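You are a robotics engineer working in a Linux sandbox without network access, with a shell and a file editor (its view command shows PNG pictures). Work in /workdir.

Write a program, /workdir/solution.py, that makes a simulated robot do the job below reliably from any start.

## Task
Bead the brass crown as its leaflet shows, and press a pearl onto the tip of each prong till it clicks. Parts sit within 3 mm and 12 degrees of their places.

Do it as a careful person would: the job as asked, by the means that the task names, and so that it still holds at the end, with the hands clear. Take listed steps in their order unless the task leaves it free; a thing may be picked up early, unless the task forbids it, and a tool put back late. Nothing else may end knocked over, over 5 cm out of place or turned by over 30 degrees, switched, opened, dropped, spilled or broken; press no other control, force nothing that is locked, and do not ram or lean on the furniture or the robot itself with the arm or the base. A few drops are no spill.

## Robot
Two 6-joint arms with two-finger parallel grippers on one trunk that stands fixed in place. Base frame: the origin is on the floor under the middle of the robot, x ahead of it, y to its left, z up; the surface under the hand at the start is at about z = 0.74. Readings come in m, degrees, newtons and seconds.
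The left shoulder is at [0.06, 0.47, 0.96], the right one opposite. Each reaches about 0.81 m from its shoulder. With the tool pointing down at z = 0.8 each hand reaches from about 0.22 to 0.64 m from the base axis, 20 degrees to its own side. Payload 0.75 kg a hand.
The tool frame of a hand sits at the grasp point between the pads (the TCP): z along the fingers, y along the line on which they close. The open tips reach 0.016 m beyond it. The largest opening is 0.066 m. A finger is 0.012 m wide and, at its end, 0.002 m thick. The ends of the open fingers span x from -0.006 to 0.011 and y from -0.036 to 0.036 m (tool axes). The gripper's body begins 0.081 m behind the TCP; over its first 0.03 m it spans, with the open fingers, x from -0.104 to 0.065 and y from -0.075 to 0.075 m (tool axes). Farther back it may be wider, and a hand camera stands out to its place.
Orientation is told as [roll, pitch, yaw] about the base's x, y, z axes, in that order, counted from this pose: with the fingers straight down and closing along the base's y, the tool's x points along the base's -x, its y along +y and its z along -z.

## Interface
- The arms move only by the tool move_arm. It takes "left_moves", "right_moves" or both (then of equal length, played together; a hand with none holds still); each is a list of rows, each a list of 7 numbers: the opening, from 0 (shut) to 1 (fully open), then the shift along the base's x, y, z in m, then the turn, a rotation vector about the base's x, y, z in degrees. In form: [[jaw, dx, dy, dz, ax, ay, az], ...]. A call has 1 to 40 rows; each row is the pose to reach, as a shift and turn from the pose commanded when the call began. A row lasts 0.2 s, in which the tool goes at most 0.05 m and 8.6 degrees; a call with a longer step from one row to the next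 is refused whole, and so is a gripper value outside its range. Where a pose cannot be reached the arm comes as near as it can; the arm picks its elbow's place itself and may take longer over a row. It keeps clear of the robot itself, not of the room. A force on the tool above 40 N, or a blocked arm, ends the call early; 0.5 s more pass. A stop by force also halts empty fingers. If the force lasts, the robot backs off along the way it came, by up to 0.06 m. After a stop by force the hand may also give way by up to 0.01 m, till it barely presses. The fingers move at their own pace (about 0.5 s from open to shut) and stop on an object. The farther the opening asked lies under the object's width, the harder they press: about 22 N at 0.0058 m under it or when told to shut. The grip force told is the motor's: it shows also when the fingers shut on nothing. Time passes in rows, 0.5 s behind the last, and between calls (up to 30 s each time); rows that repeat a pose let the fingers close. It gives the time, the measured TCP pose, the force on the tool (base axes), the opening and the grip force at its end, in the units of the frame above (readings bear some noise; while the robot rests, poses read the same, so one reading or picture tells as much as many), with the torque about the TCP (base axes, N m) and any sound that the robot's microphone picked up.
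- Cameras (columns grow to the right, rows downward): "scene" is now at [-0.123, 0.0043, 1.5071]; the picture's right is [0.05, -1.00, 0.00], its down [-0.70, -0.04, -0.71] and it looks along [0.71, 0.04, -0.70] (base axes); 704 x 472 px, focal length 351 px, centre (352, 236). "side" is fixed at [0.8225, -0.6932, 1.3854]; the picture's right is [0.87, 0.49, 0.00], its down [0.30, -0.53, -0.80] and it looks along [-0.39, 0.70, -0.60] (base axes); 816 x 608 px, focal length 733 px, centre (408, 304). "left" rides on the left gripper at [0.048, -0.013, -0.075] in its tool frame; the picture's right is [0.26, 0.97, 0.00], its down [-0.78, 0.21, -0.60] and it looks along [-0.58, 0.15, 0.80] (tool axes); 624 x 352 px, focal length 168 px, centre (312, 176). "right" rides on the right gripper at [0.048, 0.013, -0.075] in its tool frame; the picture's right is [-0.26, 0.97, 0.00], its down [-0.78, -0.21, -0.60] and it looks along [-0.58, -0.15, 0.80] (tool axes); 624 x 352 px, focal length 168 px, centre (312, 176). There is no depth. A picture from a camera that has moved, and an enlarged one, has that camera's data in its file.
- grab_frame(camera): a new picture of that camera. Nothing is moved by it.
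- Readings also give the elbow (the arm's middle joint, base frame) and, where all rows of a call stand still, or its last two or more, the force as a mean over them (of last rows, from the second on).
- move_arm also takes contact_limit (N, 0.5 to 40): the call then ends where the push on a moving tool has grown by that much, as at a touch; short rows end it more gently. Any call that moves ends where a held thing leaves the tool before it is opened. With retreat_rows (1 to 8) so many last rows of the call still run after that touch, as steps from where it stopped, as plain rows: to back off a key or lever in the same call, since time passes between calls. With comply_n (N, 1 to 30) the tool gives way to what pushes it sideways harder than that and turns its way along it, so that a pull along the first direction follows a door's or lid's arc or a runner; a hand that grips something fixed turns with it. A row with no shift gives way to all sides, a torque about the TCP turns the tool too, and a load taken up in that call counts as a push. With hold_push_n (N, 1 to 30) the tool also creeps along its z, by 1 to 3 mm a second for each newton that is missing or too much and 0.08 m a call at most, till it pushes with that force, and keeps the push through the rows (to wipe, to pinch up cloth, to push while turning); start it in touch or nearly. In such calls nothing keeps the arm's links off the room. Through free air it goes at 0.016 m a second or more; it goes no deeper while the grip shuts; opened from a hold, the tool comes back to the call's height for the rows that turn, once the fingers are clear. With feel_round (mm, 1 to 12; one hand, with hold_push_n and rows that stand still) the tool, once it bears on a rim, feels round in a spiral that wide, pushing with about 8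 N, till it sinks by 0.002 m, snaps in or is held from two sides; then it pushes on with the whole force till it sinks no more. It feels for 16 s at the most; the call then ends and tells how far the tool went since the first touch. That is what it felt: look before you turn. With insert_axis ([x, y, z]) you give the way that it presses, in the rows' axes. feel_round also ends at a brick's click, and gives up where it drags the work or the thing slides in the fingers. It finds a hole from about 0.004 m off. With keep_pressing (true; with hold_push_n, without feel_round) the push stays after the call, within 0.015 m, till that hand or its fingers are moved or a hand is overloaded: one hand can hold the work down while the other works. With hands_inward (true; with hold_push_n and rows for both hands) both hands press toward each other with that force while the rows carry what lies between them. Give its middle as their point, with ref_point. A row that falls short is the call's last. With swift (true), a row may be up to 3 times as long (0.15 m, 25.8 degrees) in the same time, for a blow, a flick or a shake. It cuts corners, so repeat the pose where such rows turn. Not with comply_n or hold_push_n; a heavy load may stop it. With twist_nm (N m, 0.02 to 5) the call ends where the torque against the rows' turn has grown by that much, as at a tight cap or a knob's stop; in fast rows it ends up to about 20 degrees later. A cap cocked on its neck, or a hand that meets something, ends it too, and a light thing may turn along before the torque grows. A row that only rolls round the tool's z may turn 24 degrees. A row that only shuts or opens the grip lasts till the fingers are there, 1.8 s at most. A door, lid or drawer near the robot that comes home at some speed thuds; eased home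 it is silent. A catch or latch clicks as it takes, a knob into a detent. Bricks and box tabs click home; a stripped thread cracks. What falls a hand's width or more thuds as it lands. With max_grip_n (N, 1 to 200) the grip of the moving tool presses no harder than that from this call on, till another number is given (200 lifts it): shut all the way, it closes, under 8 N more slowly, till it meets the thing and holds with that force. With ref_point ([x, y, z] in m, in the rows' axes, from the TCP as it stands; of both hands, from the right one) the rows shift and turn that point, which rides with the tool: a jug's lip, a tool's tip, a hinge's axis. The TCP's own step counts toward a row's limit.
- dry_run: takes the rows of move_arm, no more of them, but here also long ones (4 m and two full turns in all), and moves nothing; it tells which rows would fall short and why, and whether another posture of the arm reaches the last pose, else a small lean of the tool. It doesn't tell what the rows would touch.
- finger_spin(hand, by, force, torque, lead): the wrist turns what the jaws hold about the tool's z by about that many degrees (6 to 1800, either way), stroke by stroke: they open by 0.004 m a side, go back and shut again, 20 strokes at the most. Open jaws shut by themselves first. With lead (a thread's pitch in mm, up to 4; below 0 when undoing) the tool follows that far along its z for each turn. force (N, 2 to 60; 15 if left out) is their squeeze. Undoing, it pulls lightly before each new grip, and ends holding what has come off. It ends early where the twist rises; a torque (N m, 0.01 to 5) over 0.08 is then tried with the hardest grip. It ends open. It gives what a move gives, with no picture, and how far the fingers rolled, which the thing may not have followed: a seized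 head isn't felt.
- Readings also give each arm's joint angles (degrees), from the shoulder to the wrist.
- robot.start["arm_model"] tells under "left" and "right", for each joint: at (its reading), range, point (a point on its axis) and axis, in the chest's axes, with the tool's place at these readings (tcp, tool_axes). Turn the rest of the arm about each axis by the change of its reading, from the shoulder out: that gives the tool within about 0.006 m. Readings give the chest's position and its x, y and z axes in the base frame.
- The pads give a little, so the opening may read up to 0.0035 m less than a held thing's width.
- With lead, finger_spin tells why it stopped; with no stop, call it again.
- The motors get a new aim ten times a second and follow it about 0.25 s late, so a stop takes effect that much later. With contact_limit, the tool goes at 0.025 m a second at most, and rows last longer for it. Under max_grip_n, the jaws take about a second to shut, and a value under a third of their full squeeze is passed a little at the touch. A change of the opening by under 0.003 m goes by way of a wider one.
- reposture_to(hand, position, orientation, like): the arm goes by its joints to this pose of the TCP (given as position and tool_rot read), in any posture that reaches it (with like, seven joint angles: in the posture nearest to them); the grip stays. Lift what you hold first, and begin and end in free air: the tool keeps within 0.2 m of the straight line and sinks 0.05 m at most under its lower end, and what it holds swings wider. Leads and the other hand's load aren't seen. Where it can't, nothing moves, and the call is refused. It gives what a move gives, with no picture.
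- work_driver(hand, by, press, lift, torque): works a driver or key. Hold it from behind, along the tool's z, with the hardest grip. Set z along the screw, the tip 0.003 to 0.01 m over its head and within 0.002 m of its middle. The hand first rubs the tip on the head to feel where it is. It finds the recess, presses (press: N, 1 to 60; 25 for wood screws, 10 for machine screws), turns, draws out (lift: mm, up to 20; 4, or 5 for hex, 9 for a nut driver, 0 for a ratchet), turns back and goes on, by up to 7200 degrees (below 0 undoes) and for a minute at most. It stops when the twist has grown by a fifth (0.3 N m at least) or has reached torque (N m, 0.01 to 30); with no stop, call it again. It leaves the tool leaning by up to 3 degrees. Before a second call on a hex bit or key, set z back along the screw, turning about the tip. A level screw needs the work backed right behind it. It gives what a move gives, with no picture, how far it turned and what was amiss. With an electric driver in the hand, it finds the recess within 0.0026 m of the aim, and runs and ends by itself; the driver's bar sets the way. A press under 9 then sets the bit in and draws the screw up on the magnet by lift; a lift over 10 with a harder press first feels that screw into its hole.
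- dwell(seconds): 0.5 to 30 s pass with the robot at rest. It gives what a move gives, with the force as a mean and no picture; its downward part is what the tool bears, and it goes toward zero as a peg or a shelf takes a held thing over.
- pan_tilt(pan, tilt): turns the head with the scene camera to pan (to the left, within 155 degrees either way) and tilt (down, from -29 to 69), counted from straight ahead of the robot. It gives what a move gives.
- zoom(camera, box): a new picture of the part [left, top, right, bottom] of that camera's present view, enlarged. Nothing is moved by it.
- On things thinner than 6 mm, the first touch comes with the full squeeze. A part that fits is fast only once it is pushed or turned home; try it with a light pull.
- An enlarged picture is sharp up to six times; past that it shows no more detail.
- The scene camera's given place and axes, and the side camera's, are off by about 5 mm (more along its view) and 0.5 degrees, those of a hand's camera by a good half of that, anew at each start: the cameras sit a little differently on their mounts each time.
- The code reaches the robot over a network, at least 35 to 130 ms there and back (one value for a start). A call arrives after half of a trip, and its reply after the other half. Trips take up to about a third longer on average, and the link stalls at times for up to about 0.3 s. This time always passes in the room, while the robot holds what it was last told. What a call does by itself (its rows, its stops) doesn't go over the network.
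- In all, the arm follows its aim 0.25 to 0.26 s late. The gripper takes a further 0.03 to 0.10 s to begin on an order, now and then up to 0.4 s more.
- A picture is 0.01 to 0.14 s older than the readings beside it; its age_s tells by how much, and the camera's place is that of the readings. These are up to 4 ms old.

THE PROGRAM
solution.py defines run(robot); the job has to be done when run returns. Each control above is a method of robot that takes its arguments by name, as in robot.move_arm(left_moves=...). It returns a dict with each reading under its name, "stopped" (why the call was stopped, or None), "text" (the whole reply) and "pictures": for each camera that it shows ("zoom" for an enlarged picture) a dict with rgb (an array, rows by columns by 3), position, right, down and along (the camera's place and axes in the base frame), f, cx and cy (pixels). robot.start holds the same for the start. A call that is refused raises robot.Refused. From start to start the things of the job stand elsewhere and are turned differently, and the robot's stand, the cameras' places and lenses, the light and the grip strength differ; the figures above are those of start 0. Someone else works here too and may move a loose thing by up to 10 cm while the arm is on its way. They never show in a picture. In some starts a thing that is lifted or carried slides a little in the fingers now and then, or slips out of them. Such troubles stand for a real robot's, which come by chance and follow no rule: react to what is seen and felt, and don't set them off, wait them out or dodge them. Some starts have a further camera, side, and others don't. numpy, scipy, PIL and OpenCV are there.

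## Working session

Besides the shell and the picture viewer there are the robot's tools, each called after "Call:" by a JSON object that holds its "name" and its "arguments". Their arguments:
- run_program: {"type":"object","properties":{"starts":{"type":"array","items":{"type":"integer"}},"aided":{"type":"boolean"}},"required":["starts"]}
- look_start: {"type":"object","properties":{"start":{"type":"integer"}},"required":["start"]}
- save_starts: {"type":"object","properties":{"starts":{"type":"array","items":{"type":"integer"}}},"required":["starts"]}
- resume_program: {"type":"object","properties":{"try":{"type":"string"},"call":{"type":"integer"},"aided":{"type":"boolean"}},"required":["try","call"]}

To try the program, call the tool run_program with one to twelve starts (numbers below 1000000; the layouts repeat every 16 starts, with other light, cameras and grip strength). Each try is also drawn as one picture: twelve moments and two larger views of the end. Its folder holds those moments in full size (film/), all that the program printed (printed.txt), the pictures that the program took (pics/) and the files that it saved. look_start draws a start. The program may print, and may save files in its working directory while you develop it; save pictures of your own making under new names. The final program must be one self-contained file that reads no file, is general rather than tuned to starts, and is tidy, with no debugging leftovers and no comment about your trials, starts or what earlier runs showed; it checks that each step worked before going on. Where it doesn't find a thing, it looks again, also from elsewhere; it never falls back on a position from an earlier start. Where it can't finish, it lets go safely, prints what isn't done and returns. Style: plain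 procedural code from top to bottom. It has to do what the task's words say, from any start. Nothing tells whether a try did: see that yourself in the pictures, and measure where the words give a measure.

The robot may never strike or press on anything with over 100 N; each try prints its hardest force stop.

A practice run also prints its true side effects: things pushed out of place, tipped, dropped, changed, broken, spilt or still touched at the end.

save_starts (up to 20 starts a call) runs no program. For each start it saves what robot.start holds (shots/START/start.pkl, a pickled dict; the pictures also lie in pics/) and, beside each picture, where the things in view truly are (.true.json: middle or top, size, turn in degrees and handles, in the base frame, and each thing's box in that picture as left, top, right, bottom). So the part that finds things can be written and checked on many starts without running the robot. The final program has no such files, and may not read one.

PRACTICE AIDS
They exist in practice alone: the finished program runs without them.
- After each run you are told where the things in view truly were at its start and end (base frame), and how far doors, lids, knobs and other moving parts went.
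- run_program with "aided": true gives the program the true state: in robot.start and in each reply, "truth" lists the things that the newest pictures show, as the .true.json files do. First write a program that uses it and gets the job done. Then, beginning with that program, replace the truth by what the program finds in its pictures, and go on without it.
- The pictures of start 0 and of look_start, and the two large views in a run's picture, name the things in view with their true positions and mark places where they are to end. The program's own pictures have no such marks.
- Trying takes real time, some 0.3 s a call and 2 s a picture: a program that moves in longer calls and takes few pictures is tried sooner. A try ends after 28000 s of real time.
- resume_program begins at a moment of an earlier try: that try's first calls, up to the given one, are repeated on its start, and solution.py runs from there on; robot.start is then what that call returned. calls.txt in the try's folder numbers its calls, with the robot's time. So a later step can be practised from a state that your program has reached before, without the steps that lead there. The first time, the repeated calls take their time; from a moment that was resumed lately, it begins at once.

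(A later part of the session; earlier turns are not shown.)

```bash
cd /workdir; cat src/p1_arm.py
```

```text
# ---------------------------------------------------------------- geometry

def unit(v):
    return v / np.linalg.norm(v, axis=-1, keepdims=True)


def turn(axis, angle):
    """Rotation by an angle in radians about coordinate axis 0, 1 or 2."""
    i, j = (axis + 1) % 3, (axis + 2) % 3
    matrix = np.eye(3)
    matrix[i, i] = matrix[j, j] = np.cos(angle)
    matrix[j, i] = np.sin(angle)
    matrix[i, j] = -matrix[j, i]
    return matrix


def spin(vector):
    return Rotation.from_rotvec(vector).as_matrix()


def spin_between(start, end):
    return Rotation.from_matrix(end @ start.T).as_rotvec()


def leaning(heading, tilt):
    """Axes of a hand that points down, leaning by tilt toward a compass heading."""
    return turn(2, np.radians(heading)) @ turn(1, -np.radians(tilt)) @ TOOL_DOWN


def shoulder(arm):
    return np.array([0.06, 0.47 * arm["side"], 0.96])


def bearing(arm, point):
    offset = point - shoulder(arm)
    return np.degrees(np.arctan2(offset[1], offset[0]))


def chain(arm, joints):
    """TCP position, tool axes and Jacobian (per degree) in a posture."""
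    signs = np.where(np.array(JOINT_AXES) == 1, 1, -arm["side"])
    angles = np.radians(signs * joints - [0, 0, 90, 0, 0, 0])
    point, axes, pivots, hinges = shoulder(arm), np.eye(3), [], []
    for axis, sign, angle, link in zip(JOINT_AXES, signs, angles, LINKS):
        pivots.append(point)
        hinges.append(sign * axes[:, axis])
        axes = axes @ turn(axis, angle)
        point = point + axes @ link
    jacobian = np.hstack([np.cross(hinges, point - np.array(pivots)), hinges]).T
    return point, axes @ WRIST_TO_TOOL, np.radians(jacobian)


def hand_pose(arm, joints):
    """Where the toe is, and the hand's axes, after calibration."""
    point, axes, _ = chain(arm, joints)
    return point + axes @ arm["toe"], axes @ arm["twist"]


def posture(arm, toe, axes):
    """Joint angles that give the hand this pose, or None where it is out of reach."""
    tool = axes @ arm["twist"].T
    wrist = toe - tool @ (arm["toe"] + LINKS[5, 0] * UP) - shoulder(arm)
    out, span = np.hypot(*wrist[:2]), np.linalg.norm(wrist)
    upper, fore = np.linalg.norm(LINKS[1]), LINKS[2, 0]
    if not 0.15 < span < upper + fore - 0.008:
        return None
    rise = np.arctan2(wrist[2], out) + np.arccos((upper**2 + span**2 - fore**2) / (2 * upper * span))
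    lift = np.arctan2(LINKS[1, 2], LINKS[1, 0]) - rise
    droop = -np.arctan2(wrist[2] - upper * np.sin(rise), out - upper * np.cos(rise))
    swing = np.arctan2(wrist[1], wrist[0])
    rest = (turn(2, swing) @ turn(1, droop)).T @ tool @ WRIST_TO_TOOL.T
    roll = (np.arctan2(rest[1, 0], -rest[2, 0]) + np.pi / 2) % np.pi - np.pi / 2
    rest = turn(0, -roll) @ rest
    pitch = np.arctan2(-rest[2, 0], rest[0, 0])
    twirl = np.arctan2(-rest[1, 2], rest[1, 1])
    side = arm["side"]
    joints = np.degrees([-side * swing, lift, droop - lift + np.pi / 2, -side * roll, pitch, -side * twirl])
    return joints if np.all((joints > JOINT_LOW) & (joints < JOINT_HIGH)) else None


def posture_near(arm, joints, toe, axes):
    """The posture next to the given one that brings the toe to a point, about in these axes."""
    weights = np.array([1000, 1000, 1000, 60, 60, 60])
    start = joints
    for _ in range(8):
        now, now_axes = hand_pose(arm, joints)
        error = np.r_[toe - now, spin_between(now_axes, axes)] * weights
        rows = np.vstack([chain(arm, joints)[2] * weights[:, None], 0.06 * np.eye(6)])
        joints = joints + np.linalg.lstsq(rows, np.r_[error, 0.06 * (start - joints)], rcond=None)[0]
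    return joints


def toe_of(arm):
    return hand_pose(arm, arm["now"])[0]


def shifted(arm, joints, shift):
    toe, axes = hand_pose(arm, joints)
    return posture_near(arm, joints, toe + shift, axes)


# ---------------------------------------------------------------- moving the soft arms

def read_pose(reply, name):
    axes = Rotation.from_euler("xyz", reply[name + "_tool_rot"], degrees=True).as_matrix()
    return np.array(reply[name + "_position"]), axes @ TOOL_DOWN


def take_readings(cell, reply):
    """Store a reply's readings; the coarse joint angles are sharpened by the finer pose."""
    weights = np.r_[[12000] * 3, [1150] * 3]
    for name, arm in cell["arms"].items():
        if name + "_position" not in reply:
            continue
        joints = np.delete(reply[name + "_joint angles"], 2)
        point, axes = read_pose(reply, name)
        now, now_axes, jacobian = chain(arm, joints)
        error = np.r_[point - now, spin_between(now_axes, axes)] * weights
        rows = np.vstack([jacobian * weights[:, None], 33 * np.eye(6)])
        arm["now"] = joints + np.linalg.lstsq(rows, np.r_[error, np.zeros(6)], rcond=None)[0]
        arm["gap"] = reply[name + "_finger_gap"]
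    cell["heard"] += " " + str(reply.get("heard") or "")
    cell["reply"] = reply  #dbg


def lead(arm, joints, way):
    """How far a command must lie off a posture to bear the weight and beat friction one way."""
    point, _, jacobian = chain(arm, joints)
    far = (np.hypot(*(point - shoulder(arm))[:2]) - 0.35) / 0.33
    sag = -np.degrees(jacobian[2]) * [0, 0, 1.17, 1.5, 1.5, 0] + [0, 0.5 + 0.85 * far, 0, 0, 0, 0]
    band = np.array([0.17, 0.5 + 0.5 * far, 0.4, 0.3, 0.2, 0.25])
    return band * way - sag


def anchor(cell, arm, joints):
    """Go to a posture by the joints, so that the arm's command is known exactly again."""
    aim = joints + lead(arm, joints, 0)
    point, axes, _ = chain(arm, aim)
    angles = Rotation.from_matrix(axes @ TOOL_DOWN).as_euler("xyz", degrees=True)
    try:
        take_readings(cell, cell["robot"].reposture_to(
            hand=arm["name"], position=point.tolist(), orientation=angles.tolist(),
            like=np.insert(aim, 2, 0).tolist()))
        arm["aim"] = aim
    except cell["robot"].Refused:
        say("REFUSED")  #dbg
        arm["aim"] = arm["now"] + lead(arm, arm["now"], 0)


def rows_between(arm, start, end, pace, turning):
    """How many rows lie between two postures, at so many metres and radians to a row."""
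    (a, a_axes, _), (b, b_axes, _) = chain(arm, start), chain(arm, end)
    return max(np.linalg.norm(b - a) / pace, np.linalg.norm(spin_between(a_axes, b_axes)) / turning)


def play(cell, arm, aims, jaw=None):
    """Send joint commands as rows. Tells whether all of them were played."""
    arm["jaw"] = arm["jaw"] if jaw is None else jaw
    aims = [aim for a, b in zip([arm["aim"]] + aims, aims)
            for aim in np.linspace(a, b, int(rows_between(arm, a, b, 0.04, 0.12)) + 2)[1:]]
    for first in range(0, len(aims), 40):
        start, start_axes, _ = chain(arm, arm["aim"])
        rows = []
        for aim in aims[first:first + 40]:
            point, axes, _ = chain(arm, aim)
            rows.append(np.r_[arm["jaw"], point - start, np.degrees(spin_between(start_axes, axes))].tolist())
        before = arm["now"], arm["aim"]  #dbg
        reply = cell["robot"].move_arm(**{arm["name"] + "_moves": rows})
        take_readings(cell, reply)
        arm["aim"] = aim
        note("play", hand=arm["name"], before=before, aims=aims[first:first + 40], now=arm["now"])  #dbg
        if reply["stopped"] or "out of reach" in reply["text"]:
            say("stopped:", reply["stopped"], reply["text"][:300])  #dbg
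            anchor(cell, arm, arm["now"])
            return False
    if abs(arm["now"][3] - arm["aim"][3]) > 2.5 + 25 / max(abs(arm["now"][4]), 2):
        say("wrist drift", arm["now"], arm["aim"])  #dbg
        anchor(cell, arm, arm["now"])
    return True


def stretch(arm, start, end, pace):
    """Postures along a smooth joint move, about one pace of the hand apart."""
    length = max(rows_between(arm, start, end, pace, 0.08), np.abs(end - start).max() / 9, abs(end[0] - start[0]) / 2.4)
    steps = np.linspace(0, 1, int(1.15 * length) + 3)
    steps = np.sin(np.pi / 2 * steps)**2
    path = start + np.outer(steps, end - start)
    # The forearm and the hand don't turn against each other while the wrist is straight.
    bent = np.minimum(np.abs(path[1:, 4]), np.abs(path[:-1, 4])).clip(0.01, 8)**2
    bent = np.r_[0, np.cumsum(bent * np.diff(steps))]
    late = (bent / bent[-1] - steps) * (end[3] - start[3])
    return path + np.outer(late, [0, 0, 0, 1, 0, -1])


def move(cell, arm, goals, jaw=None, pace=0.025):
    """Lead the measured joints through these postures."""
    aims, start = [], arm["now"]
    for goal in goals:
        way = np.sign(goal - start) * (np.abs(goal - start) > 0.02)
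        aims += [joints + lead(arm, joints, way) for joints in stretch(arm, start, goal, pace)]
        start = goal
    return play(cell, arm, aims, jaw)


def glide(cell, arm, shift, pace):
    """Shift the hand along a straight line, one pace to a row."""
    count = int(np.linalg.norm(shift) / pace) + 1
    path = [shifted(arm, arm["now"], shift * min(k / count, 1)) for k in range(count + 2)]
    way = np.sign(path[-1] - path[0]) * (np.abs(path[-1] - path[0]) > 0.02)
    return play(cell, arm, [joints + lead(arm, joints, way) for joints in path])


def sway(cell, arm, pivot, axis, angle, force):
    """Turn the hand about an axis to one side, to the other and back, while it presses down."""
    toe, axes = hand_pose(arm, arm["now"])
    joints, aims = arm["now"], []
    for share in np.sin(np.linspace(0, 2 * np.pi, 25))[1:]:
        turned = spin(np.radians(share * angle) * axis)
        pose = pivot + turned @ (toe - pivot), turned @ axes
        if posture(arm, *pose) is not None:
            step = posture_near(arm, joints, *pose) - joints
            joints = joints + step
            push = np.degrees(np.degrees(chain(arm, joints)[2][2]) * force / STIFFNESS)
            aims.append(joints + lead(arm, joints, np.sign(step) * (np.abs(step) > 0.02)) - push)
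    return play(cell, arm, aims)


def set_jaw(cell, arm, jaw, rows=3):
    """Open or shut the fingers while every joint rests in the middle of its friction."""
    return play(cell, arm, [arm["now"] + lead(arm, arm["now"], 0)] * rows, jaw)


def nudge(arm, error, measure):
    """The joint step that best removes an error of the toe, given how joints stick and scatter."""
    jacobian = chain(arm, arm["now"])[2][:, :5]
    effect = np.vstack([measure @ jacobian[:3], 14 * jacobian[3:]])
    wanted = np.r_[measure @ error, np.zeros(3)]
    best, best_cost = np.zeros(5), wanted @ wanted
    for used in itertools.product((False, True), repeat=5):
        used = np.array(used)
        if not used.any():
            continue
        step = np.zeros(5)
        step[used] = np.linalg.lstsq(effect[:, used], wanted, rcond=None)[0]
        real = np.sign(step) * np.maximum(np.abs(step), LEAST_STEP)
        cost = np.sum((effect @ real - wanted)**2) + np.sum((effect * STOP_SCATTER * used)**2)
        if cost < best_cost:
            best, best_cost = step, cost
    if not best.any():
        best = np.linalg.lstsq(effect, wanted, rcond=None)[0]
    return np.r_[best, 0]


def settle(cell, arm, toe, directions, slack, tries=8):
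    """Nudge the toe to a point till it is within the slack along each of three directions."""
    measure = directions / np.array(slack)[:, None]
    for attempt in range(tries + 1):
        error = toe - hand_pose(arm, arm["now"])[0]
        note("settle", hand=arm["name"], attempt=attempt, error=directions @ error, slack=slack)  #dbg
        if np.abs(measure @ error).max() <= 1:
            return True
        if attempt == tries or not move(cell, arm, [arm["now"] + nudge(arm, error, measure)]):
            return False


def hand_directions(arm):
    """Rows: level and ahead of the hand, level and along its closing line, and up."""
    across = unit(hand_pose(arm, arm["now"])[1][:, 1] * [1, 1, 0])
    return np.array([np.cross(across, UP), across, UP])
```

```bash
cd /workdir; cat src/p6_job.py
```

```text
# ---------------------------------------------------------------- picking up and setting down

def locate(view, kind, foot, reach):
    """The foot of an upright part near this place in a hand's picture, or None."""
    pose, _ = slide(view, part_outline, kind, (np.eye(3), foot), reach)
    pose, share = fit_part(view, kind, pose)
    inner = project(view, pose[1] + 0.6 * part_body(kind) + 0.2 * part_height(kind) * UP)
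    likeness = sample(view["maps"]["white" if kind == "pearl" else kind], inner[None]).mean()
    note("locate", kind=kind, guess=foot, foot=pose[1], share=share, likeness=likeness)  #dbg
    return pose[1] if share > 0.25 and likeness > 0.4 else None


def expected_error(cell, arm, place):
    """How far from the head's map this hand will find a place, going by the places it has seen."""
    places, errors = np.array([(cell["stand"], np.zeros(3))] + arm["errors"]).transpose(1, 0, 2)
    weights = 1 / (np.sum((places - place)**2, axis=1) + 0.05**2)**2
    return weights @ errors / weights.sum()


def holding(arm, kind):
    return arm["jaw"] == 0 and abs(arm["gap"] - 2 * part_radius(kind) + 0.001) < 0.004


def reach_for(cell, part, grip):
    """Lead the open fingers around a part by sight. Gives its foot as the hand sees it, or None."""
    arm, kind = grip["arm"], part["kind"]
    foot = part["foot"] + expected_error(cell, arm, part["foot"])
    travel(cell, arm, shifted(arm, grip["joints"], foot - part["foot"] + 0.033 * UP), grip["jaw"])
    for reach in (0.022, 0.008, 0.008, 0.008, 0.008, 0.008):
        view = snap(cell, arm["name"], foot + UP * part_height(kind) / 2, reach + part_radius(kind) + 0.004)
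        hide_hand(view, arm)
        foot = locate(view, kind, foot, reach)
        if foot is None:
            cell["empty"].append(part["foot"])
            return None
        goal, directions = foot + grip["offset"], hand_directions(arm)
        error = goal - toe_of(arm)
        say("see", kind, directions @ error)  #dbg
        if error[2] > -0.008:
            settle(cell, arm, goal, directions, (0.001, 0.0005, 0.0009), tries=4)
            say("before grip", directions @ (goal - toe_of(arm)))  #dbg
            if np.all(np.abs(directions @ (goal - toe_of(arm))) < (0.0022, 0.0012, 0.0022)):
                return foot
        elif np.linalg.norm(error[:2]) > 0.003:
            move(cell, arm, [shifted(arm, arm["now"], error + 0.024 * UP)], pace=0.012)
        else:
            glide(cell, arm, error + 0.002 * UP, 0.005)
    return None


def take_hold(cell, part, grip):
    """Shut the fingers on a part. Gives where its foot lies from the toe, in the hand's axes, or None."""
    arm = grip["arm"]
    foot = reach_for(cell, part, grip)
    if foot is not None:
        arm["errors"].append((part["foot"], foot - part["foot"]))
        set_jaw(cell, arm, 0, rows=4)
        say("gap", arm["gap"])  #dbg
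        if holding(arm, part["kind"]):
            toe, axes = hand_pose(arm, arm["now"])
            cell["parts"] = [other for other in cell["parts"] if other is not part]
            return axes.T @ (foot - toe) * [1, 0, 1]
        set_jaw(cell, arm, grip["jaw"])
    cell["failed"].append((part["foot"], arm["name"], grip["heading"]))
    return None


def held_middle(arm, kind, held):
    toe, axes = hand_pose(arm, arm["now"])
    return toe + axes @ held + UP * part_height(kind) / 2


def let_go(cell, arm, jaw):
    """Open the fingers a little and draw them back the way they point."""
    set_jaw(cell, arm, jaw, rows=4)
    move(cell, arm, [shifted(arm, arm["now"], 0.01 * UP - 0.02 * hand_pose(arm, arm["now"])[1][:, 2])], pace=0.008)


def lower_to_rest(cell, arm, kind):
    """Lower the held part till the ground stops it, and ease off. Tells whether it is still held."""
    for _ in range(8):
        height = toe_of(arm)[2]
        if not holding(arm, kind):
            return False
        glide(cell, arm, -0.006 * UP, 0.002)
        say("lowered", toe_of(arm)[2] - height)  #dbg
        if height - toe_of(arm)[2] < 0.002:
            break
    set_jaw(cell, arm, 0, rows=2)
    return True


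def set_down(cell, part, grip):
    """Carry the held part to a place on the table and leave it there."""
    arm = grip["arm"]
    travel(cell, arm, shifted(arm, grip["joints"], expected_error(cell, arm, grip["foot"]) + 0.012 * UP))
    if not lower_to_rest(cell, arm, part["kind"]):
        return False
    let_go(cell, arm, grip["jaw"])
    cell["parts"].insert(0, dict(part, foot=grip["foot"], relayed=part.get("relayed", 0) + 1))
    return True


def put_aside(cell, plan):
    """Set the held part down on a free spot that the hand reaches at its tilt, or where it came from."""
    walls, part, take = obstacles(cell), plan["part"], plan["take"]
    grips = [best_grip(take["arm"], part["kind"], spot, take["tilt"], walls, (0.005,))
             for spot in free_spots(walls, plan["leave"]["foot"])[:20]]
    set_down(cell, part, cheapest(grips + [dearer(take, 100)]))


def loosen(cell, plan, held):
    """Lift the held part off a pin and put it beside it. Rocking works one free that is caught."""
    arm, kind = plan["take"]["arm"], plan["part"]["kind"]
    cell["loosened"].append((kind, plan["take"]["foot"]))
    for _ in range(3 * plan["rock"]):
        if holding(arm, kind):
            sway(cell, arm, held_middle(arm, kind, held), hand_directions(arm)[0], ROCKING, 2)
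            snap(cell, arm["name"], toe_of(arm) + 0.006 * UP, 0.03); say("rocked", arm["gap"], toe_of(arm))  #dbg
    if holding(arm, kind):
        glide(cell, arm, 0.012 * UP, 0.003)
        snap(cell, arm["name"], toe_of(arm) + 0.006 * UP, 0.05); say("lifted", arm["gap"], toe_of(arm))  #dbg
        glide(cell, arm, plan["leave"]["foot"] - plan["take"]["foot"], 0.004)
        lower_to_rest(cell, arm, kind)
    let_go(cell, arm, plan["leave"]["jaw"])


# ---------------------------------------------------------------- threading

def hide_threaded(cell, view, crown):
    for kind, foot in threaded(cell, crown):
        hide(view, 1.1 * part_body(kind) + foot)


def sight_prong(cell, arm, load):
    """From one picture, update where the part lies in the hand and where the crown stands."""
    if not holding(arm, load["kind"]):
        return False
    kind, crown = load["kind"], load["crown"]
    toe, axes = hand_pose(arm, arm["now"])
    cups = crown[1] + CUPS[np.abs(np.arange(7) - np.clip(load["prong"], 2, 4)) <= 2] @ crown[0].T
    lens = camera(cell, arm["name"])
    cups = cups[(cups - lens["eye"]) @ lens["axes"][:, 2] > 0.06]
    view = snap(cell, arm["name"], np.vstack([cups - 0.01 * UP, toe]), 0.018)
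    (_, foot), share = fit_part(view, kind, (np.eye(3), toe + axes @ load["held"]), (3, 1, 0.3), sizes=(0,))
    note("track", foot=foot, share=share, shift=axes.T @ (foot - toe) - load["held"])  #dbg
    hide_hand(view, arm)
    hide(view, part_body(kind) + foot)
    hide_threaded(cell, view, crown)
    crown = find_crown(view, crown, 0.012)
    if share < 0.28 or crown is None:
        say("NO SIGHT", share, crown is None)  #dbg
        return False
    load.update(held=axes.T @ (foot - toe), crown=crown)
    return True


def from_tip(arm, load):
    """How far the held part's foot is ahead of its prong's tip, beside it and above it."""
    toe, axes = hand_pose(arm, arm["now"])
    return hand_directions(arm) @ (toe + axes @ load["held"] - prong_tip(load["crown"], load["prong"]))


def line_up(cell, arm, load, ahead):
    """Bring the held part over its prong's tip by sight, so far ahead of it."""
    for _ in range(6):
        if not sight_prong(cell, arm, load):
            return False
        say("over", from_tip(arm, load), "held", load["held"])  #dbg
        error, directions = np.array([ahead, 0, 0.003]) - from_tip(arm, load), hand_directions(arm)
        settled = settle(cell, arm, toe_of(arm) + error @ directions, directions, (0.0005, 0.0005, 0.0012))
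        if settled and np.linalg.norm(error) < 0.0025:
            say("aligned", from_tip(arm, load))  #dbg
            return True
    return False


def clicked(cell):
    return "snap" in cell["heard"] or "click" in cell["heard"]


def lower_onto_tip(cell, arm, load):
    """Lower the held part gently. Tells whether the prong's tip is then inside it."""
    for depth in (0.004 if load["kind"] == "pearl" else 0.005, 0.006):
        glide(cell, arm, -UP * (from_tip(arm, load)[2] + depth), 0.002)
        if clicked(cell):
            say("clicked on the way")  #dbg
            return True
        if not sight_prong(cell, arm, load):
            return False
        offset = from_tip(arm, load)
        say("lowered", offset, "held", load["held"])  #dbg
        if offset[2] > -0.0018 or np.linalg.norm(offset[:2]) > 0.003:
            return False
        if offset[2] < -0.0034:
            return True
    return False


def start_on_prong(cell, arm, load):
    """Get the prong's tip into the held part. After a miss, aim a little nearer or farther."""
    for ahead in (0, -0.001, 0.001, -0.002, 0.002):
        if not line_up(cell, arm, load, ahead):
            break
        if lower_onto_tip(cell, arm, load):
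            return True
        glide(cell, arm, UP * (0.006 - from_tip(arm, load)[2]), 0.003)
    glide(cell, arm, 0.012 * UP, 0.003)
    return False


def press_home(cell, arm, load):
    """Lean on the held pearl till it clicks. Swaying the hand straightens one that sits askew."""
    step = np.array([0, 0.2, 0, 0, 0, 0])
    for direction, angle in ((None, 0), (None, 0), (1, 8), (0, 6), (1, 14)):
        if clicked(cell):
            break
        if direction is None:
            play(cell, arm, [arm["aim"] + step * k for k in (1, 2, 2)])
        else:
            sway(cell, arm, held_middle(arm, "pearl", load["held"]), hand_directions(arm)[direction], angle, 5)
        say("pressed", direction, angle, cell["heard"].strip(), cell["reply"][arm["name"] + "_force"])  #dbg
    set_jaw(cell, arm, 0, rows=2)
    return clicked(cell)


def comes_off(cell, arm, load):
    """Pull lightly at a pearl that gave no click. One that holds to its prong is lowered again."""
    glide(cell, arm, 0.007 * UP, 0.002)
    loose = sight_prong(cell, arm, load) and from_tip(arm, load)[2] > -0.0055
    say("NO CLICK", loose, from_tip(arm, load), load["held"])  #dbg
    glide(cell, arm, (0.014 if loose else -0.005) * UP, 0.002)
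    return loose


def thread(cell, kind, grip, held, prong):
    """Put the held part onto a prong: a bead down to its seat, a pearl till it clicks."""
    arm, tip = grip["arm"], prong_tip(cell["crown"], prong)
    load = dict(kind=kind, held=held, prong=prong, crown=cell["crown"])
    travel(cell, arm, shifted(arm, grip["joints"], tip + 0.012 * UP - grip["foot"]))
    cell["heard"] = ""
    if not start_on_prong(cell, arm, load):
        return False
    if kind != "pearl":
        glide(cell, arm, UP * min(grip["foot"][2] - tip[2] - from_tip(arm, load)[2], -0.003), 0.003)
    elif not press_home(cell, arm, load):
        if comes_off(cell, arm, load):
            return False
        cell["unclicked"].append(prong)
    let_go(cell, arm, grip["jaw"])
    cell["stacks"][prong].append(kind)
    return True


# ---------------------------------------------------------------- the job

def get_ready(cell):
    """Calibrate the cameras and the hands against the crown. Each gets several views to do it from."""
    for arm in cell["arms"].values():
        found = any(calibrate_fingers(cell, arm, tilt) for tilt in (15, 25, 5, 35))
        move(cell, arm, [rest_posture(arm)])
        if not found:
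            return False
    if not any(calibrate_head(cell, tilt) for tilt in (48, 42, 54)):
        return False
    survey(cell)
    return all(any(calibrate_hand(cell, cell["arms"][name], tilt) for tilt in (38, 46, 32))
               for name in ("right", "left"))


def inspect_crown(cell):
    """Find the crown anew from the head. Gives the prongs whose top part isn't seen on them."""
    for arm in cell["arms"].values():
        rest(cell, arm)
    for reach in (0.012, 0.12):
        view = snap(cell, "scene", cell["crown"][1], 0.08 + reach)
        hide_threaded(cell, view, cell["crown"])
        seen = find_crown(view, cell["crown"], reach)
        if seen is not None:
            break
    else:
        return [prong for prong, stack in enumerate(cell["stacks"]) if stack]
    cell["crown"] = turn(2, np.arctan2(seen[0][1, 0], seen[0][0, 0])), onto_level(
        view, project(view, seen[1]), TABLE + CUP_HEIGHT)
    bare = []
    for prong, stack in enumerate(cell["stacks"]):
        for kind in stack[-1:]:
            spots = seat(seen, prong, stack[:-1]) + 0.4 * part_body(kind) + 0.3 * part_height(kind) * UP
            likeness = sample(view["maps"]["white" if kind == "pearl" else kind], project(view, spots)[None]).mean()
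            note("inspect", prong=prong, kind=kind, likeness=likeness)  #dbg
            if likeness < 0.3:
                say("NOT SEEN", prong, kind, likeness)  #dbg
                bare.append(prong)
    return bare


def take_stock(cell):
    """Look over the crown and the table. A part that lies about instead of on its prong is wanted again."""
    bare = inspect_crown(cell)
    survey(cell)
    cell["unseen"] = []
    for prong in bare:
        if surplus(cell, cell["parts"], cell["stacks"][prong][-1]) > 0:
            cell["stacks"][prong].pop()
        else:
            cell["unseen"].append(prong)


def carry_out(cell, plan):
    """Make one planned move. Tells whether the part is surely where it was to go."""
    part, arm = plan["part"], plan["take"]["arm"]
    say("PLAN", arm["name"], part["kind"], part["foot"], plan.get("prong", plan["leave"]["foot"]), "tilt", plan["take"]["tilt"], "room", plan["take"]["room"], plan["leave"]["room"], "rock %s %.0f" % (plan["rock"], plan["take"]["heading"]) if "rock" in plan else "")  #dbg
    note("plan", plan={k: ({a: b for a, b in v.items() if a != "arm"} if isinstance(v, dict) else v) for k, v in plan.items()}, hand=arm["name"])  #dbg
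    held = take_hold(cell, part, plan["take"])
    if held is None:
        return False
    if "rock" in plan:
        loosen(cell, plan, held)
        return False
    if not glide(cell, arm, 0.016 * UP, 0.005):
        lower_to_rest(cell, arm, part["kind"])
        let_go(cell, arm, plan["take"]["jaw"])
        return False
    if "prong" not in plan:
        return set_down(cell, part, plan["leave"])
    if thread(cell, part["kind"], plan["leave"], held, plan["prong"]):
        return True
    if holding(arm, part["kind"]):
        put_aside(cell, plan)
    return False


def open_places(cell, number):
    """What the leaflet's step with this number still wants, by prong."""
    return {prong: kind for prong, kind in STEPS[number].items()
            if len(cell["stacks"][prong]) < sum(prong in step for step in STEPS[:number + 1])}


def follow_leaflet(cell):
    """Work through the steps in their order, taking stock after each step and after each doubtful move."""
    doubts = idle = 0
    while doubts <= 16 and idle <= 2:
        number = next((number for number in range(len(STEPS)) if open_places(cell, number)), None)
        if number is None:
            return
        plan = plan_next(cell, open_places(cell, number))
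        idle = idle + 1 if plan["cost"] == np.inf else 0
        sure = not idle and carry_out(cell, plan)
        if not sure: say("SETBACK", doubts + 1, plan["cost"], "loosening" * ("rock" in plan))  #dbg
        if not sure or not open_places(cell, number):
            take_stock(cell)
        if not sure:
            doubts += 1
            search_by_hand(cell)


def run(robot):
    cell = dict(robot=robot, arms={name: new_arm(robot.start, name) for name in SIDES},
                stacks=[[] for _ in CUPS], busy=None, heard="", homes={},
                failed=[], empty=[], loosened=[], unseen=[], unclicked=[])
    take_readings(cell, robot.start)
    if get_ready(cell):
        follow_leaflet(cell)
    for arm in cell["arms"].values():
        rest(cell, arm)
    undone = [f"no {kind} on prong {prong + 1}" for number in range(len(STEPS))
              for prong, kind in open_places(cell, number).items()]
    undone += [f"the top part isn't seen on prong {prong + 1}" for prong in cell["unseen"]]
    undone += [f"the pearl on prong {prong + 1} hasn't clicked" for prong in cell["unclicked"]]
    print("Not done: " + "; ".join(undone) if undone else "The crown is beaded and every pearl is pressed home.")
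```

```bash
cd /workdir; cat src/p4_survey.py src/p5_plan.py
```

```text
# ---------------------------------------------------------------- surveying the table

def from_above(views, colour, height):
    """How much each millimetre of a level plane over the table looks like a colour."""
    x, y = np.meshgrid(GRID_X, GRID_Y, indexing="ij")
    likeness = np.zeros(x.shape, np.float32)
    for view in views:
        pixels = project(view, np.dstack([x, y, np.full(x.shape, TABLE + height)]))
        shown = np.all((pixels > 0) & (pixels < view["hidden"].shape[::-1]), axis=-1)
        likeness = np.maximum(likeness, sample(view["maps"][colour], pixels) * shown)
    return likeness


def tray_ring(inset, spacing):
    """Points around a tray, so far inside its outer edge."""
    corners = (TRAY_HALF - inset) * np.array([[1, 1, 0], [-1, 1, 0], [-1, -1, 0], [1, -1, 0], [1, 1, 0]])
    return np.vstack([np.linspace(a, b, int(np.linalg.norm(b - a) / spacing), endpoint=False)
                      for a, b in zip(corners, corners[1:])])


def find_trays(cell, views):
    """The poses of the trays to the left and right of the crown, by their wooden rims."""
    levels = [(cv2.GaussianBlur(from_above(views, "wood", height), (0, 0), 1), tray_ring(inset, 0.008))
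              for height, inset in ((0.002, 0.001), (0.011, 0.0015), (0.011, 0.0065))]
    trays = {}
    for name, side in SIDES.items():
        best = np.array([cell["stand"][0], cell["stand"][1] + 0.25 * side, 0])
        for step, counts in ((0.004, (15, 20, 5)), (0.0007, (6, 6, 5))):
            guesses = best + np.array(list(itertools.product(*[range(-n, n + 1) for n in counts]))) * step * [1, 1, 9]
            x, y, yaw = guesses.T[..., None]
            scores = 0
            for wood, ring in levels:
                rows = x + ring[:, 0] * np.cos(yaw) - ring[:, 1] * np.sin(yaw) - GRID_X[0]
                columns = y + ring[:, 0] * np.sin(yaw) + ring[:, 1] * np.cos(yaw) - GRID_Y[0]
                scores = scores + sample(wood, 1000 * np.dstack([columns, rows]) + 0.5).mean(1) / len(levels)
            best = guesses[scores.argmax()]
        note("trays", best=scores.max())  #dbg
        if scores.max() > 0.45:
            trays[name] = turn(2, best[2]), np.r_[best[:2], TABLE]
    return trays


def floor_at(cell, point):
    """The height of what a part would stand on here."""
    if np.linalg.norm((point - cell["stand"])[:2]) < STAND_RADIUS:
        return TABLE + STAND_HEIGHT
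    for axes, middle in cell["trays"].values():
        if np.all(np.abs((point - middle) @ axes)[:2] < TRAY_HALF[:2]):
            return TABLE + TRAY_FLOOR
    return TABLE


def blobs(view, kind):
    """Pixels at which a round patch of a part's colour and size stands out from its ground."""
    height, width = view["hidden"].shape
    size = 1000 * part_radius(kind) * pixels_per_mm(view, onto_level(view, np.array([width, height]) / 2, TABLE))
    likeness = 4 * np.log(view["maps"][kind] + 1) if kind == "pearl" else view["maps"][kind]
    soft = cv2.GaussianBlur(likeness, (0, 0), 0.2 * size)
    steps = [np.rint(1.6 * size * turn(2, angle)[:2, 0]).astype(int) for angle in np.radians(np.arange(0, 360, 30))]
    around = np.sort([np.roll(soft, step, (0, 1)) for step in steps], axis=0)[-3]
    contrast = cv2.GaussianBlur(likeness, (0, 0), 0.45 * size) - around
    peaks = (contrast == cv2.dilate(contrast, np.ones((15, 15)))) & (contrast > (0.08 if kind == "pearl" else 0.3))
    return np.argwhere(peaks)[np.argsort(-contrast[peaks])][:40, ::-1] + 0.5


def candidates(cell, view, kind):
    """Every patch of a picture that may be a loose part of a kind, scored by how like one it is."""
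    found, half = [], UP * part_height(kind) / 2
    for pixel in blobs(view, kind):
        guess = onto_level(view, pixel, TABLE + 0.003 + half[2])
        if not (0.22 < guess[0] < cell["stand"][0] + 0.165 and abs(guess[1]) < 0.6):
            continue
        level = floor_at(cell, guess) + half[2]
        pose, share = fit_part(view, kind, (np.eye(3), onto_level(view, pixel, level) - half), (3, 3, 1))
        pixel = project(view, pose[1] + half)
        middle = onto_level(view, pixel, level)
        size = np.linalg.norm(middle - view["eye"]) / np.linalg.norm(pose[1] + half - view["eye"])
        inner = pixel + np.array([[[0, 0], [3, 3], [-3, 3], [3, -3], [-3, -3], [0, 5], [5, 0], [-5, 0]]])
        score = share * np.median(sample(view["maps"]["white" if kind == "pearl" else kind], inner)) - abs(np.log(size))
        score -= 0.1 * (level > TABLE + STAND_HEIGHT)
        score -= 0.15 * sum(np.linalg.norm(place - middle + half) < 0.008 for place in cell["empty"])
        if not on_crown(cell, view, middle):
            found.append(dict(kind=kind, foot=middle - half, score=score))
    return found


def shows_clearly(part):
    """Glints look like pearls and brass like the yellow bead, so these two need a higher score."""
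    return part["score"] > (0.47 if part["kind"] in ("pearl", "yellow") else 0.35)


def lacking(cell, kind):
    """How many parts of a kind are still to go onto the crown."""
    return sum(list(step.values()).count(kind) for step in STEPS) - sum(stack.count(kind) for stack in cell["stacks"])


def surplus(cell, parts, kind):
    return sum(part["kind"] == kind for part in parts) - lacking(cell, kind)


def credible(cell, found):
    """Of the candidates, best first: all clear ones, and faint ones only to make up the number."""
    parts = []
    for part in sorted(found, key=lambda part: -part["score"]):
        needed = part["score"] > 0.25 and surplus(cell, parts, part["kind"]) < 0
        if (shows_clearly(part) or needed) and all(np.linalg.norm(part["foot"] - other["foot"]) > 0.012 for other in parts):
            parts.append(part)
    return parts


def on_crown(cell, view, point):
    """Whether a point lies on the line of sight to one of the parts that are already threaded."""
    return any(np.linalg.norm(np.cross(foot + UP * part_height(kind) / 2 - point, unit(point - view["eye"]))) < 0.007
               for kind, foot in threaded(cell, cell["crown"]))


def threaded(cell, crown):
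    """The kind and the foot of every part on the prongs."""
    return [(kind, seat(crown, prong, stack[:k])) for prong, stack in enumerate(cell["stacks"])
            for k, kind in enumerate(stack)]


def seat(crown, prong, stack):
    return crown[1] + crown[0] @ (CUPS[prong] + UP * sum(part_height(kind) - 0.0003 for kind in stack))


def prong_tip(crown, prong):
    return crown[1] + crown[0] @ (CUPS[prong] + UP * PRONG_LENGTHS[prong])


def posts(points, radius, top):
    """Obstacles are upright cylinders: rows of x, y, radius and the height of the top."""
    points = np.reshape(points, (-1, 3))
    return np.column_stack([points[:, :2], np.full(len(points), radius), np.broadcast_to(top, len(points))])


def find_furniture(cell, views):
    """The trays, the cloth pouches, the crown's stand and the leaflet behind it, as obstacles."""
    pieces = [posts(cell["stand"], STAND_RADIUS, TABLE + STAND_HEIGHT)]
    for name, (axes, middle) in cell["trays"].items():
        pieces.append(posts(tray_ring(0.004, 0.004) @ axes.T + middle, 0.0042, TABLE + TRAY_RIM))
        pieces.append(posts(np.array(TRAY_PINS[name]) @ axes.T + middle, 0.0005, TABLE + TRAY_FLOOR + 0.004))
    cloth = np.maximum(from_above(views, "teal", 0.003), from_above(views, "purple", 0.003)) > 0.5
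    rows, columns = 8 * np.argwhere(cv2.erode(cloth.astype(np.uint8), np.ones((7, 7)))[::8, ::8]).T
    behind = GRID_X[rows] > cell["stand"][0] + 0.09
    pieces.append(posts(np.c_[GRID_X[rows], GRID_Y[columns], 0 * rows][behind], 0.005, TABLE + 0.025))
    for height, across in itertools.product(np.arange(0.03, 0.25, 0.04), np.arange(-0.26, 0.27, 0.02)):
        pieces.append(posts(cell["stand"] + [0.16 + 0.4 * height, across, 0], 0.015, TABLE + height))
    return np.vstack(pieces)


def survey(cell):
    """With both arms out of the way, map the table from the head."""
    for arm in cell["arms"].values():
        rest(cell, arm)
    views = [snap(cell, "scene", list(itertools.product((0.28, 0.78), (y - 0.2, y + 0.2), [TABLE])), 0)
             for y in (0.38, 0, -0.38)]
    cell["trays"] = find_trays(cell, views)
    cell["homes"] = {**cell["trays"], **cell["homes"]}
    cell["furniture"] = find_furniture(cell, views)
    cell["parts"] = credible(cell, [part for view in views for kind in PROFILES for part in candidates(cell, view, kind)])
    say("survey", " ".join(p["kind"][:2] + "%d" % (100 * p["score"]) for p in cell["parts"]))  #dbg
    note("survey", parts=[dict(p) for p in cell["parts"]], trays=cell["trays"], furniture=cell["furniture"], crown=cell["crown"], stand=cell["stand"])  #dbg


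def search_by_hand(cell):
    """While parts are missing from the map, look over the table with the hands' cameras."""
    for arm, (x, y) in itertools.product(cell["arms"].values(), ((0.63, 0.12), (0.63, 0.38), (0.42, 0.38), (0.42, 0.12))):
        clear = list(filter(shows_clearly, cell["parts"]))
        missing = [kind for kind in PROFILES if surplus(cell, clear, kind) < 0]
        place = np.array([x, y * arm["side"], TABLE])
        toe = place - 0.19 * unit((place - shoulder(arm)) * [1, 1, 0]) + 0.15 * UP
        joints = posture(arm, toe, leaning(bearing(arm, place), -10))
        if missing and joints is not None and travel(cell, arm, joints, 1):
            view = snap(cell, arm["name"], place, 0.14)
            hide_hand(view, arm)
            found = [part for kind in missing for part in candidates(cell, view, kind)
                     if all(np.linalg.norm(part["foot"] - other["foot"]) > 0.025 for other in clear)]
            say("search", arm["name"], place, *[(p["kind"], p["foot"].round(3), round(float(p["score"]), 2)) for p in found if p["score"] > 0.3])  #dbg
            cell["parts"] = credible(cell, cell["parts"] + found)

# ---------------------------------------------------------------- choosing grips and paths

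def obstacles(cell, but_part=None, but_prong=None):
    """All that a hand must keep clear of, without the part or the prong that it works on."""
    crown = cell["crown"]
    angles = np.radians(np.arange(0, 360, 3))
    band = crown[1] + RING * np.c_[np.cos(angles), np.sin(angles), 0 * angles]
    pieces = [cell["furniture"], posts(band, 0.002, crown[1][2] - 0.003)]
    things = [(part["kind"], part["foot"]) for part in cell["parts"] if part is not but_part]
    for prong, stack in enumerate(cell["stacks"]):
        if prong != but_prong:
            tip = prong_tip(crown, prong)
            pieces += [posts(tip, 0.0012, tip[2]), posts(tip, 0.006, crown[1][2])]
            things += [(kind, seat(crown, prong, stack[:k])) for k, kind in enumerate(stack)]
    for kind, foot in things:
        for width, height in ((1, 0.75), (0.75, 1)):
            pieces.append(posts(foot, width * part_radius(kind), foot[2] + height * part_height(kind)))
    return np.vstack(pieces)


def hand_points(gaps):
    """Points on the edges of a hand, from its toe and in its axes, with the fingers at these gaps."""
    depths = np.array([0, 2, 4, 7, 10, 14, 19, 25, 32, 40, 52, 66, 80]) / 1000
    edges = [np.c_[np.interp(depths, (0, 0.04, 0.08), xs), np.interp(depths, (0, 0.04, 0.08), ys), -depths]
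             for xs, ys in FINGER_EDGES]
    finger = np.vstack(edges + [[[-0.003, 0.0015, 0], [-0.0065, 0.0015, 0]]])
    fingers = [(finger + [0, gap / 2, 0]) * [1, side, 1] for gap in gaps for side in (1, -1)]
    body = [(x, y, z) for x, half, z in BODY_EDGES for y in np.linspace(-half, half, int(half / 0.006) + 1)]
    return np.vstack(fingers + [body])


def clearance(toe, axes, points, walls):
    """The least room that a hand has; its far parts need more, as their place is less sure."""
    placed = toe + points @ axes.T
    doubt = 0.06 * np.linalg.norm(points, axis=1)
    room = np.min((placed[:, 2] - TABLE - doubt)[doubt > 0.004])
    low = placed[:, 2] - doubt < walls[:, 3].max(initial=0) + 0.02
    near = np.all((walls[:, :2] + walls[:, 2:3] + 0.02 > placed[:, :2].min(0))
                  & (walls[:, :2] - walls[:, 2:3] - 0.02 < placed[:, :2].max(0)), axis=1)
    placed, doubt, walls = placed[low], doubt[low], walls[near]
    aside = np.hypot(placed[:, :1] - walls[:, 0], placed[:, 1:2] - walls[:, 1]) - walls[:, 2]
    above = placed[:, 2:] - walls[:, 3]
    gaps = np.hypot(aside.clip(0), above.clip(0)) + np.maximum(aside, above).clip(max=0)
    return min(room, np.min(gaps - doubt[:, None], initial=1))


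def make_grip(arm, kind, foot, heading, tilt, spare, walls, rocking=0):
    """A grip with a part's waist well within the fingertips. It costs more the less room the hand has."""
    ahead, axes = turn(2, np.radians(heading))[:, 0], leaning(heading, tilt)
    half, width = UP * part_height(kind) / 2, 2 * part_radius(kind)
    height = 0.0027 if rocking else 0.0007
    offset = height * UP - (half[2] - height) * np.tan(np.radians(45 - tilt)) * ahead
    rolls = [spin(np.radians(angle) * ahead) for angle in (-rocking, rocking) if rocking]
    rocked = [(foot + half + roll @ (offset - half), roll @ axes) for roll in rolls]
    beyond = 0.012 * unit((foot - shoulder(arm)) * [1, 1, 0])
    if any(posture(arm, toe + beyond, turned) is None
           for toe, turned in [(foot + offset, axes), (foot + offset + 0.05 * UP, axes)] + rocked):
        return NO_WAY
    sight = np.linspace(axes.T @ (0.005 * UP - offset), arm["eye"] - arm["toe"], 20)[2:10]
    points, walls = np.vstack([hand_points((width, width + spare, width + 2 * spare)), sight]), above_floor(walls, foot)
    room = min([clearance(foot + offset, axes, points, walls)]
               + [clearance(toe, turned, hand_points([width]), walls) for toe, turned in rocked])
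    return dict(cost=0.5 * max(0, 4.5 - 1000 * room)**2, arm=arm, heading=heading, tilt=tilt, foot=foot, offset=offset,
                room=room,  #dbg
                joints=posture(arm, foot + offset, axes), jaw=(width + 2 * spare) / FULL_GAP)


def above_floor(walls, foot):
    """For a part on the table, a tray or the stand, only what rises above that is in the way."""
    return walls[walls[:, 3] > foot[2] + 0.002] if foot[2] < TABLE + CUP_HEIGHT - 0.01 else walls


def dearer(option, extra):
    return dict(option, cost=option["cost"] + extra)


def cheapest(options):
    return min(options, key=lambda option: option["cost"], default=NO_WAY)


def best_grip(arm, kind, foot, tilt, walls, spares, failed=(), square=None):
    """The heading and the opening at which a leaning hand has the most room around a part.

    A hand that is to rock the part keeps near the heading given as square.
    """
    best = NO_WAY
    for offset, spare in itertools.product(sorted(range(-80, 81, 8), key=abs), spares):
        heading = (bearing(arm, foot) if square is None else square) + offset
        cost = (offset / (28 if square is None else 12))**2 + 350 * (spares[0] - spare)
        cost += sum(12 * np.exp(-((heading - other) / 15)**2) for other in failed)
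        if cost < best["cost"]:
            grip = make_grip(arm, kind, foot, heading, tilt, spare, walls, 0 if square is None else ROCKING)
            best = cheapest([best, dearer(grip, cost)])
    return best


def pick_grips(cell, arm, part, tilts, square=None):
    """A part's best grip at each tilt, away from the headings that have failed on it."""
    walls = obstacles(cell, but_part=part)
    failed = [heading for place, name, heading in cell["failed"]
              if name == arm["name"] and np.linalg.norm(place - part["foot"]) < 0.008]
    return [best_grip(arm, part["kind"], part["foot"], tilt, walls, (0.008, 0.005, 0.003), failed, square)
            for tilt in tilts]


def room_at(walls, spot):
    return np.min(np.linalg.norm(walls[:, :2] - spot[:2], axis=1) - walls[:, 2])


def free_spots(walls, near):
    """Places on the bare table in front of the crown, the nearest first."""
    spots = [np.array([x, y, TABLE]) for x in np.arange(0.31, 0.46, 0.035) for y in np.arange(-0.35, 0.36, 0.035)]
    return sorted((spot for spot in spots if room_at(walls, spot) > 0.035), key=lambda spot: np.linalg.norm(spot - near))


def plan_relay(cell, part, taker):
    """How to move a part to a free spot from which an arm can take it to the crown."""
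    kind, walls, options = part["kind"], obstacles(cell, but_part=part), []
    for giver in cell["arms"].values():
        take = cheapest(dearer(grip, ((tilt - 30) / 12)**2)
                        for grip, tilt in zip(pick_grips(cell, giver, part, TABLE_TILTS), TABLE_TILTS))
        for spot in free_spots(walls, part["foot"]):
            cost = take["cost"] + 6 * np.linalg.norm(spot - part["foot"])
            if cost < cheapest(options)["cost"]:
                leave = best_grip(giver, kind, spot, take["tilt"], walls, (0.005,))
                retake = best_grip(taker, kind, spot, CROWN_TILTS[1], walls, (0.008,))
                options.append(dict(cost=cost + leave["cost"] + retake["cost"], part=part, take=take, leave=leave))
    return cheapest(options)


def pin_under(cell, part):
    """The tray on whose pin a part may be caught and the way to that pin, or None."""
    for name, (axes, middle) in cell["trays"].items():
        for way in (middle + np.array(TRAY_PINS[name]) @ axes.T - part["foot"]) * [1, 1, 0]:
            if np.linalg.norm(way) < part_radius(part["kind"]) + 0.0015:
                return name, way
    return None


def plan_loosening(cell, part):
    """How to move a part off a pin: only a short way, as the tray follows one that is caught."""
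    kind, foot, walls = part["kind"], part["foot"], obstacles(cell, but_part=part)
    tray, way = pin_under(cell, part)
    dragged = cell["trays"][tray][1] - cell["homes"][tray][1]
    tries = sum(other == kind and np.linalg.norm(place - foot) < 0.035 for other, place in cell["loosened"])
    if tries >= 5 or np.linalg.norm(dragged) > 0.03:
        return NO_WAY
    rock = tries > 0 or 0.003 < np.linalg.norm(way) < part_radius(kind) - 0.0015
    takes = []
    for arm in cell["arms"].values():
        straight = bearing(arm, foot)
        square = straight + (np.degrees(np.arctan2(way[1], way[0])) - straight) % 180 - 90
        grips = pick_grips(cell, arm, part, TABLE_TILTS, square if rock else None)
        takes += [dearer(grip, ((tilt - (0 if rock else 30)) / 12)**2) for grip, tilt in zip(grips, TABLE_TILTS)]
    take = cheapest(takes)
    if take["cost"] == np.inf:
        return NO_WAY
    leaves = []
    for length, angle in itertools.product((0.012, 0.016, 0.02), np.radians(np.arange(0, 360, 20))):
        shift = length * turn(2, angle)[:, 0]
        if room_at(above_floor(walls, foot), foot + shift) > part_radius(kind) + 0.004:
            leave = make_grip(take["arm"], kind, foot + shift, take["heading"], take["tilt"], 0.005, walls)
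            leaves.append(dearer(leave, 100 * np.linalg.norm(dragged + shift)))
    leave = cheapest(leaves)
    return dict(cost=take["cost"] + leave["cost"], part=part, take=take, leave=leave, rock=rock)


def plan_next(cell, wanted):
    """The easiest next move toward filling these prongs: onto one, to a free spot or off a pin."""
    direct, takers, takes = [], {}, {}
    parts = [part for kind in sorted(set(wanted.values()))
             for part in [part for part in cell["parts"] if part["kind"] == kind][:lacking(cell, kind)]]
    pinned = [part for part in parts if pin_under(cell, part)]
    parts = [part for part in parts if not pin_under(cell, part)]
    for (prong, kind), arm in itertools.product(wanted.items(), cell["arms"].values()):
        if arm["side"] * (prong - 3) > 0:
            continue
        goal = seat(cell["crown"], prong, cell["stacks"][prong]) + UP * LAST_SLIDE * (kind != "pearl")
        walls = obstacles(cell, but_prong=prong)
        leaves = [best_grip(arm, kind, goal, tilt, walls, (0.004, 0.002)) for tilt in CROWN_TILTS]
        if cheapest(leaves)["cost"] < takers.get(prong, (np.inf,))[0]:
            takers[prong] = cheapest(leaves)["cost"], arm
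        for index, part in enumerate(parts):
            if part["kind"] != kind or cheapest(leaves)["cost"] == np.inf:
                continue
            if (index, arm["name"]) not in takes:
                takes[index, arm["name"]] = pick_grips(cell, arm, part, CROWN_TILTS)
            for take, leave, tilt in zip(takes[index, arm["name"]], leaves, CROWN_TILTS):
                cost = take["cost"] + leave["cost"] + ((tilt - 38) / 6)**2
                order = 2 * (arm is not cell["busy"]) - 4 * arm["side"] * part["foot"][1] - 0.5 * (prong == 3)
                direct.append(dict(cost=cost + order, effort=cost, part=part, take=take, leave=leave, prong=prong))
    easy = cheapest(option for option in direct if option["effort"] < 7)
    if easy["cost"] < np.inf:
        return easy
    options = [dict(option, cost=option["effort"]) for option in direct]
    for part in parts:
        needy = [takers[prong] for prong in takers if wanted[prong] == part["kind"]]
        if needy and part.get("relayed", 0) < 2:
            effort, taker = min(needy, key=lambda need: need[0])
            options.append(dearer(plan_relay(cell, part, taker), effort + 4))
    return cheapest(options + [dearer(plan_loosening(cell, part), 30) for part in pinned])


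def clear_path(cell, arm, goal, jaw):
    """Postures that lead to a goal over a path that is no higher than it needs to be."""
    ends = arm["now"], goal
    heights = [hand_pose(arm, end)[0][2] for end in ends]
    points, walls = hand_points((arm["gap"], FULL_GAP * (jaw or 0))), obstacles(cell)
    for height in np.arange(TABLE + 0.04, TABLE + 0.15, 0.01):
        start, end = (shifted(arm, joints, UP * max(0, height - z)) for joints, z in zip(ends, heights))
        if all(clearance(*hand_pose(arm, joints), points, walls) > 0.014 for joints in stretch(arm, start, end, 0.012)):
            break
    note("travel", height=height)  #dbg
    return [start] * int(height > heights[0]) + [end] + [goal] * int(height > heights[1])


def travel(cell, arm, goal, jaw=None):
    """Go to a posture with the other arm out of the way. A move that ends early is taken up once more."""
    for other in cell["arms"].values():
        if other is not arm and other is cell["busy"]:
            rest(cell, other)
    cell["busy"] = arm
    return any(move(cell, arm, clear_path(cell, arm, goal, jaw), jaw) for _ in range(2))


def rest(cell, arm):
    if arm is cell["busy"]:
        travel(cell, arm, rest_posture(arm))
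        cell["busy"] = None
```

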